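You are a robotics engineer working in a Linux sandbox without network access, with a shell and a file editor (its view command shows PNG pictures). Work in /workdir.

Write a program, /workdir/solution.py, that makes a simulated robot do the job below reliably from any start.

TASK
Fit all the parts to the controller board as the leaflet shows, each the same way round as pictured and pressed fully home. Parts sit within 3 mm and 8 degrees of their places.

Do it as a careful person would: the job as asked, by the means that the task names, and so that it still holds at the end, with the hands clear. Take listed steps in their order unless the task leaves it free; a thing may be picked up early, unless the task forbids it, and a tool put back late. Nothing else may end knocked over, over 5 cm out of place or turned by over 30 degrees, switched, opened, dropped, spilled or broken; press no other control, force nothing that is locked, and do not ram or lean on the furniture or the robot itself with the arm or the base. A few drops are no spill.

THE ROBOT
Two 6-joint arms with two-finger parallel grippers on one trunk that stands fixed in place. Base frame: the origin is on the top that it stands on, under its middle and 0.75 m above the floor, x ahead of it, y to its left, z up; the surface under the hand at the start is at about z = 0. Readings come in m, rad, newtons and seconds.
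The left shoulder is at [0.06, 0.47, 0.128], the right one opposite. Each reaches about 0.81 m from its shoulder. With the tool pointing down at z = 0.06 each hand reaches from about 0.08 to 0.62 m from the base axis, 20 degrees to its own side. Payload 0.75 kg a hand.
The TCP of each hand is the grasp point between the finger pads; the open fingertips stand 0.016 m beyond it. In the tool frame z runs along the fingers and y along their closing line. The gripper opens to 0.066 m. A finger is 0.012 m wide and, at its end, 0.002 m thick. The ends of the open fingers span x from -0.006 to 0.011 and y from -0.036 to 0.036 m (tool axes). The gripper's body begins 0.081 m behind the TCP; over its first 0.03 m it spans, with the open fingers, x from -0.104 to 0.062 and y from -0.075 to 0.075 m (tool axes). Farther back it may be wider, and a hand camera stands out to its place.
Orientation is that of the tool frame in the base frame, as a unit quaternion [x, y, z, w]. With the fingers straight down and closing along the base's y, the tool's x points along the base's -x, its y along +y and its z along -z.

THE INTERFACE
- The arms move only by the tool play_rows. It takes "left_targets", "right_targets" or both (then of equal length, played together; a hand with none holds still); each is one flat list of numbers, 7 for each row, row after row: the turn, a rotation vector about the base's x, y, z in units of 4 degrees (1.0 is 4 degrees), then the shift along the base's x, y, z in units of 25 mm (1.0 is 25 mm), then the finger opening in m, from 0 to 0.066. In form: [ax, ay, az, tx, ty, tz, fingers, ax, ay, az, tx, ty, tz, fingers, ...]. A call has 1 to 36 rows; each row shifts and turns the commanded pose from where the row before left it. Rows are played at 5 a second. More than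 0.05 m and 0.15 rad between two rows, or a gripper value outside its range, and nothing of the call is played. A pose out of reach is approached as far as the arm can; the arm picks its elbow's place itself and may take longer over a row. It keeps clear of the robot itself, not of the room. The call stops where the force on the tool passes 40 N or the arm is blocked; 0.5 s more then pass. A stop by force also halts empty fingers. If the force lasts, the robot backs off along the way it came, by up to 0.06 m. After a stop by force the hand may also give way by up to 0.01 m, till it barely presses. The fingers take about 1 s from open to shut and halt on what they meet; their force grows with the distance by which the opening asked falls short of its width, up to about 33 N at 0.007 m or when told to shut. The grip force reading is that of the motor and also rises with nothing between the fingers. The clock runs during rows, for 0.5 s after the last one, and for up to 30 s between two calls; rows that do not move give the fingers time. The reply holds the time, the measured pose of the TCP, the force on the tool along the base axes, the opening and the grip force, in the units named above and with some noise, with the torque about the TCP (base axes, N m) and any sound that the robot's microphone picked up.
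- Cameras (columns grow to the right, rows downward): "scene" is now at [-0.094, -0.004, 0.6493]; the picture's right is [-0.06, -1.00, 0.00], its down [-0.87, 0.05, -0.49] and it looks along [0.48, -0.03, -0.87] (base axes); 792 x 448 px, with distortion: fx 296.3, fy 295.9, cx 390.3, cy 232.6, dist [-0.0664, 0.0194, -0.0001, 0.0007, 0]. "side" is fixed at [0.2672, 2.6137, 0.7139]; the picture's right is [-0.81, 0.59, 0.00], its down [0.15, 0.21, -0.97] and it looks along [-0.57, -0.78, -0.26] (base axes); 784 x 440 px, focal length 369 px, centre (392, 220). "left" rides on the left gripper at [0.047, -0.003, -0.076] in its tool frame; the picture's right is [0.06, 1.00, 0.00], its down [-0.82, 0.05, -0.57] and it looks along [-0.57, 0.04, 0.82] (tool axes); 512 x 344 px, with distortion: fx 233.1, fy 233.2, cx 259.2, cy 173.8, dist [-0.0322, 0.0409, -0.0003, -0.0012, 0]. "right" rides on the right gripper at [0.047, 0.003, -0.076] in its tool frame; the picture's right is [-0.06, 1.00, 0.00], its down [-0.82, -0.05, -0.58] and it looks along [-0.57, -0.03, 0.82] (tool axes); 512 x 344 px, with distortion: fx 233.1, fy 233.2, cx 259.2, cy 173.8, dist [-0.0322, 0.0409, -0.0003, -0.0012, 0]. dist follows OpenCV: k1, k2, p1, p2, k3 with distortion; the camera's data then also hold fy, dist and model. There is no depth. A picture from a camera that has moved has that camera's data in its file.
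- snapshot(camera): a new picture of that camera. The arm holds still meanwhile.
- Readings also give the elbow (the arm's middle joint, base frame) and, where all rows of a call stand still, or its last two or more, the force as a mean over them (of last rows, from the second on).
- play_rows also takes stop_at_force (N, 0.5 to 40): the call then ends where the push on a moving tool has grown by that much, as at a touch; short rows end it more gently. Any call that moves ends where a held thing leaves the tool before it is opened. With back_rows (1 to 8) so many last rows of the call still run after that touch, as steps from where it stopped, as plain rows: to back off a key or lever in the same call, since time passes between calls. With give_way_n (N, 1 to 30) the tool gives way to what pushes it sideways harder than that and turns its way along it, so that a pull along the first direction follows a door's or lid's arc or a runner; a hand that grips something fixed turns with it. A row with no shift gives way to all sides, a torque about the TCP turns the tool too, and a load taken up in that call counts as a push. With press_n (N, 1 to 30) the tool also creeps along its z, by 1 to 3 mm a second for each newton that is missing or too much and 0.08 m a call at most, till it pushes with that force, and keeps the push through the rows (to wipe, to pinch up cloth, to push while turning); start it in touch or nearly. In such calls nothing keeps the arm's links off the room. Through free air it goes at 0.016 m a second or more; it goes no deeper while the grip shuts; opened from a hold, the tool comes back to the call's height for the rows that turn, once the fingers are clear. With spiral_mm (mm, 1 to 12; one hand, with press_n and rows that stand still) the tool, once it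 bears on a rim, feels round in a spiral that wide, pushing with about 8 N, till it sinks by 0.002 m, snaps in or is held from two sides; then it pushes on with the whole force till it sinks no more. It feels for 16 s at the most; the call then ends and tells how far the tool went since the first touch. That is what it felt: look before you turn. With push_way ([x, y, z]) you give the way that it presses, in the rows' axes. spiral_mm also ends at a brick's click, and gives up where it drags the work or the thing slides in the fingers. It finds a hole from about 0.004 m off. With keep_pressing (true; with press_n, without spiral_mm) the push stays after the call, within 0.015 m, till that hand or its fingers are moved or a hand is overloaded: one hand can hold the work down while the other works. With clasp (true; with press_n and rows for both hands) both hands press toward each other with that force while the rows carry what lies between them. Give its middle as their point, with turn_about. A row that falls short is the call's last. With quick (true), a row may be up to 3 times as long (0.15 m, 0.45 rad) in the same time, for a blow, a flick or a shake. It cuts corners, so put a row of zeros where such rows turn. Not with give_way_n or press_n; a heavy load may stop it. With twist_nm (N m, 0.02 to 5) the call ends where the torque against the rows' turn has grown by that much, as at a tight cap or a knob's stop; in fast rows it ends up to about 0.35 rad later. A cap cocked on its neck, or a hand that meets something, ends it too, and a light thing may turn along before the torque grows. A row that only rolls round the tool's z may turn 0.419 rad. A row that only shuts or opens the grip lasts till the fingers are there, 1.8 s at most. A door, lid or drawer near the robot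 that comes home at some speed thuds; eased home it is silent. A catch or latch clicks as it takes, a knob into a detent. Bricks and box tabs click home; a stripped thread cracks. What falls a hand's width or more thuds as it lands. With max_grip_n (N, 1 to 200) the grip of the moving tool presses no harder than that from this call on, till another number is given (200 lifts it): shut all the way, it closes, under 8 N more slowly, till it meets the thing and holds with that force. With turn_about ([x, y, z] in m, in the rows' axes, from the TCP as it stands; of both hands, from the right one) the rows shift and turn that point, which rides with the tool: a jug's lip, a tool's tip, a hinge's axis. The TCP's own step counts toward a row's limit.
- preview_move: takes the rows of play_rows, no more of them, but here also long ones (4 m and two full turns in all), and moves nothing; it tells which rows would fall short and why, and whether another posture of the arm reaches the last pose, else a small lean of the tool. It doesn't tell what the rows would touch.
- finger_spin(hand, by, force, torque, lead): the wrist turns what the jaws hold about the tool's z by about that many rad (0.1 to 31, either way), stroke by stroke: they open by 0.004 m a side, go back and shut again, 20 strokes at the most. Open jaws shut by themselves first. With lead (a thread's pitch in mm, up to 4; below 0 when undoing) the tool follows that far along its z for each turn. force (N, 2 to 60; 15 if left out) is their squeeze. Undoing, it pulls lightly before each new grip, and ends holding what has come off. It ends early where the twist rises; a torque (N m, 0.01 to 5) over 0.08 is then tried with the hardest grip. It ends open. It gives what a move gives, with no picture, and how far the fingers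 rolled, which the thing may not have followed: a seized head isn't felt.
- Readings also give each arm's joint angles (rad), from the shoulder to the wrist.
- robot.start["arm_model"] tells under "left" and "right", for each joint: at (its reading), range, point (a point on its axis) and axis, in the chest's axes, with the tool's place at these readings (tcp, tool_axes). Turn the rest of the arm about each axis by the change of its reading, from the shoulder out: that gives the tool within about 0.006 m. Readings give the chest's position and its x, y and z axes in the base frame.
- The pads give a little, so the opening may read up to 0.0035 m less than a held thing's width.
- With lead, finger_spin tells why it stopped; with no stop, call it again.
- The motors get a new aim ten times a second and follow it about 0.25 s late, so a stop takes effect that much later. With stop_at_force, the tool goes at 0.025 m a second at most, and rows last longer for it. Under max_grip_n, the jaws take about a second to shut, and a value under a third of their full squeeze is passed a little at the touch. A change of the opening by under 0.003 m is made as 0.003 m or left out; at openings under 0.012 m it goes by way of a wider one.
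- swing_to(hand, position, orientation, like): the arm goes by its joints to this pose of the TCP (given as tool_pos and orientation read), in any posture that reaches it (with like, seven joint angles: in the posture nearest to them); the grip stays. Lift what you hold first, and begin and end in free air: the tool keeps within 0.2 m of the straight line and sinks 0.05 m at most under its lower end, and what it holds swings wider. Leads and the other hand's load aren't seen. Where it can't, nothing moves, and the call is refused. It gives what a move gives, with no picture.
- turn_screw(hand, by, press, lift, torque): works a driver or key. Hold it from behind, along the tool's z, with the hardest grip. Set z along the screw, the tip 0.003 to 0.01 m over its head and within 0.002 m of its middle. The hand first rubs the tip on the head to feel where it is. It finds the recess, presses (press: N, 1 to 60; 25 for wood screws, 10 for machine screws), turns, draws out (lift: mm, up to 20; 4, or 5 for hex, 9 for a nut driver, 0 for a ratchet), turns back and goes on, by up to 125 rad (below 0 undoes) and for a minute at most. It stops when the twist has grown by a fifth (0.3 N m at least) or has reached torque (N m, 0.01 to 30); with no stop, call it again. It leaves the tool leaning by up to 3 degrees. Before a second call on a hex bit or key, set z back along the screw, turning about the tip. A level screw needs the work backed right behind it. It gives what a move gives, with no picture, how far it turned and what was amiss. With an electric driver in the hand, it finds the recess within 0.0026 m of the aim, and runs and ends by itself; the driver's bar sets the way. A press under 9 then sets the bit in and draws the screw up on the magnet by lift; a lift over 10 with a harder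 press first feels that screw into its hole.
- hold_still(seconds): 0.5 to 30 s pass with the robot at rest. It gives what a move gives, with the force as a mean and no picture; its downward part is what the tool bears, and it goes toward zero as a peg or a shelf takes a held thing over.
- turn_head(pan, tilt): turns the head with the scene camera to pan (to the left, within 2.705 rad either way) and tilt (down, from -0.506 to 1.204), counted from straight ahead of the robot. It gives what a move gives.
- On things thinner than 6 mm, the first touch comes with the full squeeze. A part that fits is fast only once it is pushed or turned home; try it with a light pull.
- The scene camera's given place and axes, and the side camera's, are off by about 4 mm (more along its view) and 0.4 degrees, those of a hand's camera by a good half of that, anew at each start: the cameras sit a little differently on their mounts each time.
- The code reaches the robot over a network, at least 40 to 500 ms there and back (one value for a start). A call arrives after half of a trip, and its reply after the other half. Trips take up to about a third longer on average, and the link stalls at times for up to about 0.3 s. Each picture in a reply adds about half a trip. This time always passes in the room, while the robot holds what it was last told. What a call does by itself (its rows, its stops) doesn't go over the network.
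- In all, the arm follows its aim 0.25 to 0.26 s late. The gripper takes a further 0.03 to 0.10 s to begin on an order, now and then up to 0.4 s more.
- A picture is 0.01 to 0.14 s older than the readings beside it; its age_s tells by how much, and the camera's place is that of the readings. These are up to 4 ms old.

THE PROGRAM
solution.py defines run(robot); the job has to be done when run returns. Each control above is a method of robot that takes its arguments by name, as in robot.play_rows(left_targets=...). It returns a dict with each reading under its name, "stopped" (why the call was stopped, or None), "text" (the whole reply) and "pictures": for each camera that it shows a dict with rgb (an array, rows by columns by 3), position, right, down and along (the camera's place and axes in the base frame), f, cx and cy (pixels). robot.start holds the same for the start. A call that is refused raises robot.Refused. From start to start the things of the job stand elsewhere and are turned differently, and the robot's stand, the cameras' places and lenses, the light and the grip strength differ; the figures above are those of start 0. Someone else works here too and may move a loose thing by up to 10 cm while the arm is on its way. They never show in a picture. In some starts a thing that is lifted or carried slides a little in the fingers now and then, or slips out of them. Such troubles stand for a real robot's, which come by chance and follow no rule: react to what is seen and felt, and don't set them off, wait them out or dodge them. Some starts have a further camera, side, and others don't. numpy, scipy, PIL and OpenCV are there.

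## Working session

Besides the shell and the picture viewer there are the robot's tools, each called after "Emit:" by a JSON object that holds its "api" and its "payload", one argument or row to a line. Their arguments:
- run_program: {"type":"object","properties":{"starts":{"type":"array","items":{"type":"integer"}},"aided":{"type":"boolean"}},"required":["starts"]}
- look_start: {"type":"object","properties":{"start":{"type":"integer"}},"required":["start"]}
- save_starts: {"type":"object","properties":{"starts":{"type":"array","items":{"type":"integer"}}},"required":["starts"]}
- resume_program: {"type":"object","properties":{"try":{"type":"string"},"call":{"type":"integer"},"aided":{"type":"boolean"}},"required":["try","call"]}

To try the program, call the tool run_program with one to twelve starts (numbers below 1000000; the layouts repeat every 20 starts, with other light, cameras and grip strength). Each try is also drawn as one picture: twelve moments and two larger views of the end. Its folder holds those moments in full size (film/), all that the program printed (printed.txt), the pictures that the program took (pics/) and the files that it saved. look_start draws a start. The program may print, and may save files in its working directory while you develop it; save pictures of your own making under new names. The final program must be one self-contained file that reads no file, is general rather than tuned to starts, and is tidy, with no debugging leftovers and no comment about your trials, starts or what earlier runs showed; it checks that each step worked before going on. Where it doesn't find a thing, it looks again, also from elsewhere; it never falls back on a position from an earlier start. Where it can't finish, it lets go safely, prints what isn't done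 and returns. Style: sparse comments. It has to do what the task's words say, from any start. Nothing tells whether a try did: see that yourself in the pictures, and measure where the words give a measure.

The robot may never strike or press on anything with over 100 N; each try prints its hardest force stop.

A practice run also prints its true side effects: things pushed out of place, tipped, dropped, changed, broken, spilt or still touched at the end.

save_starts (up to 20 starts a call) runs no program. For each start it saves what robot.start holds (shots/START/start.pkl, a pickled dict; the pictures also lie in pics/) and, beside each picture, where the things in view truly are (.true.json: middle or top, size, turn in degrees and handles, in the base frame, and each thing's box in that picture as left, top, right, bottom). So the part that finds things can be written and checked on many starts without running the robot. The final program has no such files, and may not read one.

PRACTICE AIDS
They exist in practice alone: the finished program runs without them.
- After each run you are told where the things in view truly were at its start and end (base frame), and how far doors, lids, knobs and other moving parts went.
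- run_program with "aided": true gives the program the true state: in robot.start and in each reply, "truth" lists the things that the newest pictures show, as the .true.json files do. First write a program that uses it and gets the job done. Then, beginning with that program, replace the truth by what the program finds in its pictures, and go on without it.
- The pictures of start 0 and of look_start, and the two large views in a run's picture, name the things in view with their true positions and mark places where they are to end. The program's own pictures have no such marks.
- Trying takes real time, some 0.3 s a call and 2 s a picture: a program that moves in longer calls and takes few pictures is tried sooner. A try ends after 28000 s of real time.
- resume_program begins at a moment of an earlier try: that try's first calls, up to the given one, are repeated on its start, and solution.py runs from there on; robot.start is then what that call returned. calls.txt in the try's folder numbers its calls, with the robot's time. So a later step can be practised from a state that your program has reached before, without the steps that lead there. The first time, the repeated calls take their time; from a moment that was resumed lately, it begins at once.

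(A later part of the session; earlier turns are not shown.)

```bash
cd /workdir; sed -n 1481,1980p solution.py
```

```text
               ((-70, -195, 120), 90, -5)]


class Load:
    """A part in a hand; G is its pose in the tool's frame."""

    def __init__(self, hand, part, grasp):
        self.hand, self.part, self.grasp = hand, part, grasp
        G = inv(hand.tool) @ part.T
        middle, squared = apply(G, grasp.middle), pose(turn(np.cross(grasp.sign * G[:3, grasp.axis], EY)))
        self.G = shift(middle[0], 0, middle[2]) @ squared @ shift(*-middle) @ G

    def check(self):
        self.part.T = self.hand.tool @ self.G
        if not self.grasp.holds(self.hand.width):
            raise Trouble("isn't held as it should be")


class Job:
    def __init__(self, robot):
        self.rig = Rig()
        self.room = Room(self.rig)
        self.hands = [Hand(robot, self.rig, side) for side in SHOULDER]
        self.active, self.load, self.sweeps = None, None, 0

    # ------------------------------------------------------------ getting about

    def raised(self, hand, T, height):
        """Joint angles for T lifted till the fingertips are that high, shifted and straightened as far as need be."""
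        tip = apply(T, TIP)
        rise, inward = height - tip[2], unit((apply(self.rig.stand, SHOULDER[hand.side]) - tip) * (1, 1, 0))
        if rise <= 0:
            return hand.angles(T)
        plumb = np.cross(T[:3, 2], -EZ)
        for straighten, share in ((0, 0.1), (0, 0.4), (0.3, 0.1), (0, 1.0), (0.6, 0.1), (0.6, 0.6), (1, 0), (1, 1.0)):
            high = pose(turn(straighten * plumb) @ T[:3, :3], tip + rise * (EZ + share * inward))
            q = hand.angles(high @ shift(*-TIP))
            if q is not None and joint_leeway(q) > 0.2:
                return q
        return None

    def route(self, hand, T, opening, load=None, least=0.15):
        """Joint angles that lead up, across and down to a pose, by way of the board's middle if need be; or None."""
        goal, obstacles, routes = hand.angles(T), Obstacles(self.room, load and load.part), [(least, None)]
        if goal is None:
            return None
        corners = load and apply(load.G, load.part.shape.centre + load.part.shape.size / 2 * CORNERS)

        def leeway(qs, spare):
            gaps = [obstacles.leeway(hand.pose_at(q), opening, hand.side, q, corners, spare) for q in qs]
            return min(gaps, default=1)

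        for via_x in (None, 0, -90, 90):
            for height in (0, 65, 90, 120, 160, 210):
                a, b = self.raised(hand, hand.tool, height), self.raised(hand, T, height)
                if a is None or b is None:
                    continue
                via = None if via_x is None else hand.angles(hand_pose((via_x, -10, max(height, 110)), 0, 0))
                way = [a, b] if via is None else [a, np.r_[via[:5], (a[5] + b[5]) / 2], b]
                across = [a] + [q for start, end in zip(way, way[1:]) for q in between(hand.side, start, end)]
                ends = between(hand.side, hand.q, a)[:-1] + between(hand.side, b, goal)[:-1]
                stops = [q for q in way if min(np.abs(q - hand.q).max(), np.abs(q - goal).max()) > 0.01]
                routes.append((min(leeway(across, 8), 2 * leeway(ends, 0), 1), stops + [goal]))
                if routes[-1][0] == 1:
                    break
            free, stops = max(routes, key=lambda route: route[0])
            if free > 0.6:
                break
        return stops

    def travel(self, hand, T, opening=None, load=None):
        if self.active not in (None, hand):
            self.park(self.active)
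        self.active = hand
        stops = self.route(hand, T, max(hand.width, opening or 0), load)
        if not stops:
            if not load:
                self.park(hand)
            raise Trouble("no free way")
        hand.go(*stops, ease=False, opening=opening)
        if hand.stopped:
            raise Trouble(hand.stopped)

    def park(self, hand):
        T = self.rig.stand @ shift(215, 0.72 * SHOULDER[hand.side][1], 170) @ rot(EY, 180)
        stops = self.route(hand, T, hand.width, least=-np.inf) if self.sweeps else None
        hand.go(*stops or [hand.angles(T)], ease=False)
        if hand.stopped:
            raise Trouble(hand.stopped)
        self.active = None

    def lift(self, hand, dz):
        q = self.raised(hand, hand.tool, apply(hand.tool, TIP)[2] + dz)
        hand.go(hand.near(lifted(hand.tool, 8)), *([] if q is None else [q]), ease=False)

    # ------------------------------------------------------------ looking

    def look(self, hand, load=None):
        if load:
            load.check()
        return hand.look(self.room.bodies(), [0] + self.room.on_board())

    def find_board(self, view):
        """The board can slide on the mat, so it is placed anew in each picture that matters."""
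        room, prior = self.room, stiffness(np.array([0.05, 0.05, 2]), np.array([3, 3, 0.1]))
        fit = Fit([view], room.bodies(), room.on_board(), room.board, prior, (4, 3, 2, 2))
        edges = Edges(view, room.bodies(), room.on_board(), most=400) if fit.quality < 0.42 else None
        if edges and edges.count > 40:
            uv = view.project(edges.P).mean(0)
            slid = shift(*view.ground(uv + best_shift(edges, 24), PCB) - view.ground(uv, PCB))
            bodies = [(shape, slid @ T if k in room.on_board() else T) for k, (shape, T) in enumerate(room.bodies())]
            far = Fit([view], bodies, room.on_board(), slid @ room.board, prior, (9, 7, 5, 4, 3, 2, 2))
            fit = far if far.support > 1.2 * fit.support else fit
        if fit.quality > 0.3 and fit.support > 25:
            room.move_board(shift(*fit.T[:2, 3]) @ rot(EZ, heading(fit.T[:3, 0])))

    def sweep(self):
        """Pictures of the whole table from both hands, each time from other poses. They also teach the arms' errors."""
        views, vary = [], (0, 1, -1)[self.sweeps % 3]
        self.park(self.active or self.hands[0])
        for hand, s in zip(self.hands[::-1], (1, -1)):
            self.active = hand
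            for (x, y, z), yaw, lean in SURVEY + NEAR_SURVEY * (self.sweeps > 0):
                T = hand_pose((s * (x + 20 * vary), y - 15 * abs(vary), z), s * (yaw + 15 * vary), lean)
                stops = self.route(hand, T, 66, least=0.5) if self.sweeps else [hand.angles(T)]
                if stops and stops[0] is not None:
                    hand.go(*stops, ease=False, opening=66)
                    views.append(self.look(hand))
            if s == 1:
                self.park(hand)
        self.sweeps += 1
        return [view for view in views if view.located or len(self.rig.sightings) > 30]

    def peer(self, spot, views, part=None, side=None):
        """A close picture of a spot, from the given side or else from another one than the views so far."""
        obstacles, options = Obstacles(self.room, part), []
        taken = [unit((view.T[:3, 3] - spot) * (1, 1, 0)) for view in views]
        for hand in self.hands:
            for yaw in range(-180, 180, 30):
                for lean, away, worse in ((25, 42, 0), (8, 48, 0.25), (25, 70, 0.3), (0, 85, 0.6)):
                    T = hand_pose(spot, yaw, lean) @ shift(z=-away)
                    sight = apply(T, hand.mount[:3, 3]) - spot
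                    if side is None:
                        alike = [unit(sight * (1, 1, 0)) @ way for way in taken]
                        cost = sum(0.8 * max(0, a) ** 2 + 0.1 * a * a for a in alike)
                    else:
                        cost = -3 * unit(sight) @ side
                    cost += worse + 0.3 * (hand is not self.active) + 0.03 * norm(gap(T, hand.tool)[:3])
                    cost += 1.0 * (obstacles.distances(spot + np.arange(6, 90, 3)[:, None] * unit(sight))[2:].min() < 2)
                    options.append((cost + effort(hand, T, 66, obstacles, 8), hand, T))
        cost, hand, T = min(options, key=lambda option: option[0])
        if cost == np.inf:
            raise Trouble("can't be seen")
        self.travel(hand, T, 66)
        return self.look(hand)

    def examine(self, names, spot, views, part=None):
        """The fit of one of the named parts at a spot, or None. Close pictures are added to views as needed."""
        for count in (2, 3, 4):
            while len(views) < count:
                views.append(self.peer(spot, views, part))
            fit = identify(self.room, names, spot, views[count > 2:], part)
            if fit.convincing:
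                return fit
            if fit.share < 0.1:
                break
            spot = apply(fit.T, SHAPES[fit.name].centre)
        return None

    def missing(self):
        names = [place[0] for place in PLACES]
        for part in self.room.parts:
            names.remove(part.name)
        return names

    def hunt(self, colour, views, patience):
        """Examine whatever has a colour in the views, as long as a part of that colour is missing."""
        tried = []
        while patience:
            names = sorted({name for name in self.missing() if MAIN_COLOUR[name] == colour})
            spots = [spot for spot in (candidates(self.room, views, colour, 8) if names else [])
                     if all(norm(spot - other) > 12 for other in tried)]
            if not spots:
                break
            tried.append(spots[0])
            close = []
            try:
                fit = self.examine(names, spots[0], close)
            except Trouble:
                fit = None
            if fit:
                self.room.parts.append(Part(fit.name, fit.T))
            else:
                views, patience = views + close, patience - 1

    def search(self):
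        room, views = self.room, self.sweep()
        if len(views) < 6:
            return
        room.leaflet = find_leaflet(room, views)
        for view in clear_views(views, room.board[:3, 3], 2):
            self.find_board(view)
        for colour in dict.fromkeys(MAIN_COLOUR.values()):
            self.hunt(colour, views, 4)

    def inspect(self, part, views=()):
        """Measure a loose part anew; if it has gone, look for it round about."""
        views = list(views)
        fit = self.examine([part.name], part.middle, views, part)
        if not fit:
            self.room.parts.remove(part)
            self.hunt(MAIN_COLOUR[part.name], views, 2)
            raise Trouble("has gone")
        alike = [fit.T] + [fit.T @ rot(EZ, 180)] * (part.name not in ("processor", "driver"))
        part.T, part.known = min(alike, key=lambda T: norm(gap(T, part.T)[:3])), True

    def find_screws(self, part):
        """Tell a standing plug's front from its back."""
        views = [self.peer(part.middle, [], part, side * part.T[:3, 1]) for side in (-1, 1)]
        found = {-1: [], 1: []}
        for view in views:
            fit = fit_part(self.room, part, [view], part.T, stiffness(1, np.array([1.5, 1.5, 0.5])), (5, 3, 2, 2))
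            if fit.quality < 0.25:
                raise Trouble("isn't where it was")
            part.T = fit.T
            for side in found:
                found[side].append(roughness(self.room, part, view, side))
        front, back = (max([r for r in found[side] if r is not None], default=0.065) for side in (-1, 1))
        if back > front:
            part.T = part.T @ rot(EZ, 180)

    # ------------------------------------------------------------ handling

    def grasp(self, hand, part, grasp):
        room = self.room
        self.travel(hand, lifted(grasp.at(part.T, room), 30), grasp.opening)
        view = self.look(hand)
        prior = stiffness(np.array([0.7, 0.7, 2]), np.array([2, 2, 0.3]))
        fit = fit_part(room, part, [view], part.T, prior, (6, 4, 3, 2, 2))
        if fit.quality < 0.25:
            raise Trouble("isn't where it was")
        part.T = fit.T
        if seems_reversed(room, part, view):
            part.T = part.T @ rot(EZ, 180)
            raise Trouble("stands the other way round")
        T = lifted(grasp.at(part.T, room), part.higher)
        hand.reach(lifted(T, 13), 1.5, 3, 2)
        hand.reach(T, 1.2, 0.9 if part.name == "processor" else 1.3, 1.5, tries=4)
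        if hand.stopped or norm(hand.miss(T)[3:]) > 3.5:
            part.higher = max(part.higher, 0)
            raise Trouble("the fingers can't get at it")
        hand.grip(0)
        if not grasp.holds(hand.width):  # the fingers have passed over it, or met what it stands in
            part.higher = np.clip(part.higher + 1.2 * np.sign(hand.width - grasp.width), -2.4, 2.4)
            raise Trouble("was missed by the fingers")
        self.load, part.handled, part.higher = Load(hand, part, grasp), True, 0

    def comes_free(self):
        """Try a gripped part with a light pull. If it is wedged in a holder, lever its outer end up and let go."""
        hand, part, T = self.load.hand, self.load.part, self.load.hand.tool
        outward = min((part.middle - (x, y, RIM) for _, x, y in HOLDERS), key=norm)
        if norm(outward) > 22:
            return True
        hand.go(hand.near(lifted(T, 8)))
        if hand.miss(T)[5] > 3.5:
            return True
        hand.go(hand.near(T))
        obstacles, way = Obstacles(self.room, part), np.sign(T[:3, 0] @ np.cross(outward, EZ))
        for angle in (12, 24, 36):
            tilted = T @ shift(*TIP) @ rot(EX, way * angle) @ shift(*-TIP)
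            if hand.stopped or obstacles.leeway(lifted(tilted, 6), hand.width, hand.side, hand.q) < 0.6:
                break
            hand.go(hand.near(tilted))
        part.known = False
        self.let_go()
        return False

    def drag(self, part):
        """Pull a part into the open with the shut fingertips on its top; tells if there was a way."""
        if part.name in ("processor", "driver"):  # fingertips can wedge among their pins
            return False
        room, obstacles = self.room, Obstacles(self.room, part)
        way, top = way_out(room, obstacles, part), np.r_[part.middle[:2], highest(part.shape, part.T)]
        if way is None or apply(part.T, part.shape.corners)[..., 2].min() > room.floor(part.middle) + 2:
            return False
        options = [(hand, hand_pose(top, yaw, 0)) for hand in self.hands for yaw in range(0, 360, 30)]
        costs = [effort(hand, T, 0, obstacles) + effort(hand, shift(*way) @ T, 0, obstacles) for hand, T in options]
        if min(costs) == np.inf:
            return False
        hand, T = options[np.argmin(costs)]
        self.travel(hand, lifted(T, 30), 30)
        self.look(hand)
        hand.grip(0)
        hand.reach(lifted(T, 8), 1.5, 3, 2)
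        if hand.stopped:
            raise Trouble(hand.stopped)
        hand.go(*(hand.near(shift(*t * way) @ lifted(T, -2.5)) for t in (0, 0.25, 0.5, 0.75, 1)), ease=False)
        part.T, part.known = shift(*0.7 * way) @ part.T, False
        self.lift(hand, 35)
        return True

    def look_at_load(self):
        """Take a picture and measure in it how the part sits in the fingers."""
        load = self.load
        view = self.look(load.hand, load)
        tool = load.hand.tool
        tip = tool @ shift(*TIP)

        def fit_from(swing, degrees, millimetres, reaches):
            prior = stiffness(np.array(degrees), np.array(millimetres), tool[:3, :3])
            swung = tip @ rot(EY, swing) @ inv(tip) @ tool @ load.G
            return fit_part(self.room, load.part, [view], swung, prior, reaches, tip)

        fit = steady = fit_from(0, (0.3, 0.3, 0.4), (0.5, 0.3, 0.4), (3, 2, 2))
        for swing in (0, 20, -20, 40, -40):
            if swing == 0 or fit.quality < 0.35:
                slid = fit_from(swing, (1, 10, 1), (4, 0.4, 4), (12, 9, 6, 4, 3, 2, 2))
                fit = slid if slid.support > max(1.3 * steady.support, fit.support) else fit
        load.G = inv(tool) @ fit.T
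        load.check()
        return view

    def let_go(self):
        load, self.load = self.load, None
        load.hand.grip(load.grasp.opening)
        self.lift(load.hand, 38)
        return self.look(load.hand)

    def put_down(self, goal):
        room, load, hand, part = self.room, self.load, self.load.hand, self.load.part
        self.travel(hand, lifted(goal, 25) @ inv(load.G), load=load)
        self.look_at_load()
        if effort(hand, lifted(goal, 5) @ inv(load.G), hand.width, Obstacles(room, part)) == np.inf:
            raise Trouble("has shifted in the fingers")
        in_holder = goal[2, 3] == RIM
        hand.reach(lifted(goal, 9) @ inv(load.G), 1.2 if in_holder else 4, 3, 2)
        hand.reach(lifted(goal, -1.2) @ inv(load.G), 4, 1.7, 2)
        part.T, part.known = laid_flat(room, part.name, hand.tool @ load.G), False
        view = self.let_go()
        ways = [part.T] + [part.T @ rot(EZ, 180)] * (part.name == "processor")
        fit = max((refine(room, Part(part.name, T), [view], but=part) for T in ways), key=lambda fit: fit.support)
        if fit.quality > 0.42 and fit.level and not in_holder:
            part.T, part.known = fit.T, True
        else:
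            self.inspect(part, [view])

    def insert(self, place):
        room, load, hand, part = self.room, self.load, self.load.hand, self.load.part
        goal, depth = room.board @ seat(place), DEPTH[part.name]
        above = lifted(goal, depth + 8)
        self.travel(hand, lifted(above, 14) @ inv(load.G), load=load)
        hand.go(hand.near(above @ inv(load.G)))
        self.find_board(self.look_at_load())
        tip = inv(load.G) @ shift(*TIP)
        aside = (inv(tip) @ shift(*load.grasp.middle))[0, 3]
        if tip[2, 2] > -np.cos(8 * DEG) or abs(aside) > 4.5 or tip[2, 3] < -0.8:
            raise Trouble("has shifted in the fingers")
        if norm(hand.miss(above @ inv(load.G))[:3]) > 3 * DEG:
            hand.go(hand.near(above @ inv(load.G)))
        Seating(self, hand, load, place).run()
        self.leave_seated(place)

    def press_home(self, place):
        """Press a part that already stands in its socket; once latched it must not be pulled at."""
        hand = self.load.hand
        hand.heard = ""
        for force in (12, 18, 24, 30):
            if "snap" not in hand.heard:
                hand.lean_on(apply(hand.tool, TIP), force)
        self.leave_seated(place)

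    def leave_seated(self, place):
        room, hand, part = self.room, self.load.hand, self.load.part
        snapped = "snap" in hand.heard
        for force in (16, 0) if snapped else (0,):  # it latches a little before it is all the way down
            hand.lean_on(apply(hand.tool, TIP), force)
        part.T = room.board @ seat(place)
        view = self.let_go()
        self.find_board(view)
        part.T = room.board @ seat(place)
        fit = fit_part(room, part, [view], part.T, stiffness(2, np.array([0.5, 0.5, 1])), (5, 4, 3, 2, 2))
        if not snapped or fit.quality < 0.25:
            self.inspect(part, [view])
            if not self.in_socket(part, place, 2.5 if snapped else 1.5):
                raise Trouble("isn't home")
        part.T, part.place = room.board @ seat(place), place

    def in_socket(self, part, place, height):
        M = inv(self.room.board @ seat(place)) @ part.T
        return M[2, 2] > 0.985 and (M[0, 0] > 0.985 or part.name == "knob") and norm(M[:2, 3]) < 2 and M[2, 3] < height

    # ------------------------------------------------------------ the whole job

    def recover(self):
        """Get the hand clear and empty after a trouble."""
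        hand = self.active
        if hand is None:
            return
        if self.load and hand.width < 1.5:
            self.load = None
        load = self.load
        if not load:
            hand.grip(min(66, max(hand.opening, hand.width + 6)))
        if apply(hand.tool, TIP)[2] < 65:
            self.lift(hand, 35)
        if load:
            self.set_aside()

    def set_aside(self):
        """Put the held part down wherever that is easiest, however it sits in the fingers."""
        room, load, hand, part = self.room, self.load, self.load.hand, self.load.part
        load.grasp.width, load.grasp.opening = hand.width, min(66, hand.width + 12)
        self.look_at_load()
        obstacles = Obstacles(room, part)
        stops = [(0.4 * (face_down(T) != UPRIGHT), T) for T in stopovers(room, obstacles, part.name, range(6))]
        for spot in free_spots(room, obstacles):  # failing all else, just as it hangs
            T = hand_pose(spot, 0, 0) @ load.G
            stops.append((3, lifted(T, max(0, -apply(T, part.shape.corners)[..., 2].min()) + 1)))
        costs = [worse + effort(hand, lifted(T, 2) @ inv(load.G), load.grasp.opening, obstacles) for worse, T in stops]
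        best = [stops[k][1] for k in np.argsort(costs)[:12]]
        within_reach = (T for T in best if self.route(hand, lifted(T, 25) @ inv(load.G), hand.width, load))
        self.put_down(next(within_reach, best[0]))

    def step(self, place, shunned):
        """Bring a part one grasp nearer to its place."""
        room, name = self.room, place[0]
        if not any(part.name == name and not part.place for part in room.parts):
            self.search()
        loose = [part for part in room.parts if part.name == name and not part.place]
        if not loose:
            raise Trouble("isn't to be found")
        part = min(loose, key=lambda p: 400 * p.troubles - 1000 * p.handled + norm(p.middle[:2] - place[1:]))
        plan = None
        try:
            if not part.known:
                self.inspect(part)
            if name in ("terminal", "power") and face_down(part.T) == UPRIGHT:
                self.find_screws(part)
            plan = Plan(room, self.hands, part, place, shunned)
            if (plan.cost == np.inf or len(shunned) > 3) and self.drag(part):
                shunned.clear()
                return
            if plan.cost == np.inf:
                raise Trouble("can't be grasped")
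            self.grasp(plan.hand, part, plan.grasp)
            if plan.grasp.straight and self.in_socket(part, place, DEPTH[name] - 1):
                return self.press_home(place)
            if not self.comes_free():
                return
            self.lift(plan.hand, 30)
            self.load.check()
            if plan.stopover is None:
                self.insert(place)
            else:
                self.put_down(plan.stopover)
        except SETBACKS:
            part.known = False
            part.troubles += 1
            if plan and not self.load:
                shunned.append((plan.hand.side, plan.grasp.key))
            raise

    def fit_all(self):
        """Fit the parts in the leaflet's order and say what is left undone."""
        patience, shaken = 45, False
        for place in PLACES:
            shunned, troubles = [], ["not begun"]
            for _ in range(30):
                if self.fitted(place) or len(troubles) > 14 or not patience:
                    break
                try:
                    if shaken:
                        self.recover()
                    shaken = False
                    self.step(place, shunned)
                except SETBACKS as trouble:
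                    print(f"{place[0]}: {trouble}")
                    troubles.append(trouble)
                    patience, shaken = patience - 1, True
            print(f"{place[0]} at {place[1:]}:", "fitted" if self.fitted(place) else f"NOT fitted ({troubles[-1]})")

    def fitted(self, place):
        return any(part.place == place for part in self.room.parts)

    def finish(self):
        """Put down what is still held and draw the hand back."""
        for _ in range(3):
            try:
                self.recover()
                if self.active:
                    self.park(self.active)
                return
            except SETBACKS as trouble:
                print("while drawing back:", trouble)


def run(robot):
    job = Job(robot)
    job.fit_all()
    job.finish()
```

```bash
cd /workdir; cp solution.py dev/final_B.py; md5sum solution.py
```

```text
36b04b2d355d29af10ae1b99546eb275  solution.py
```

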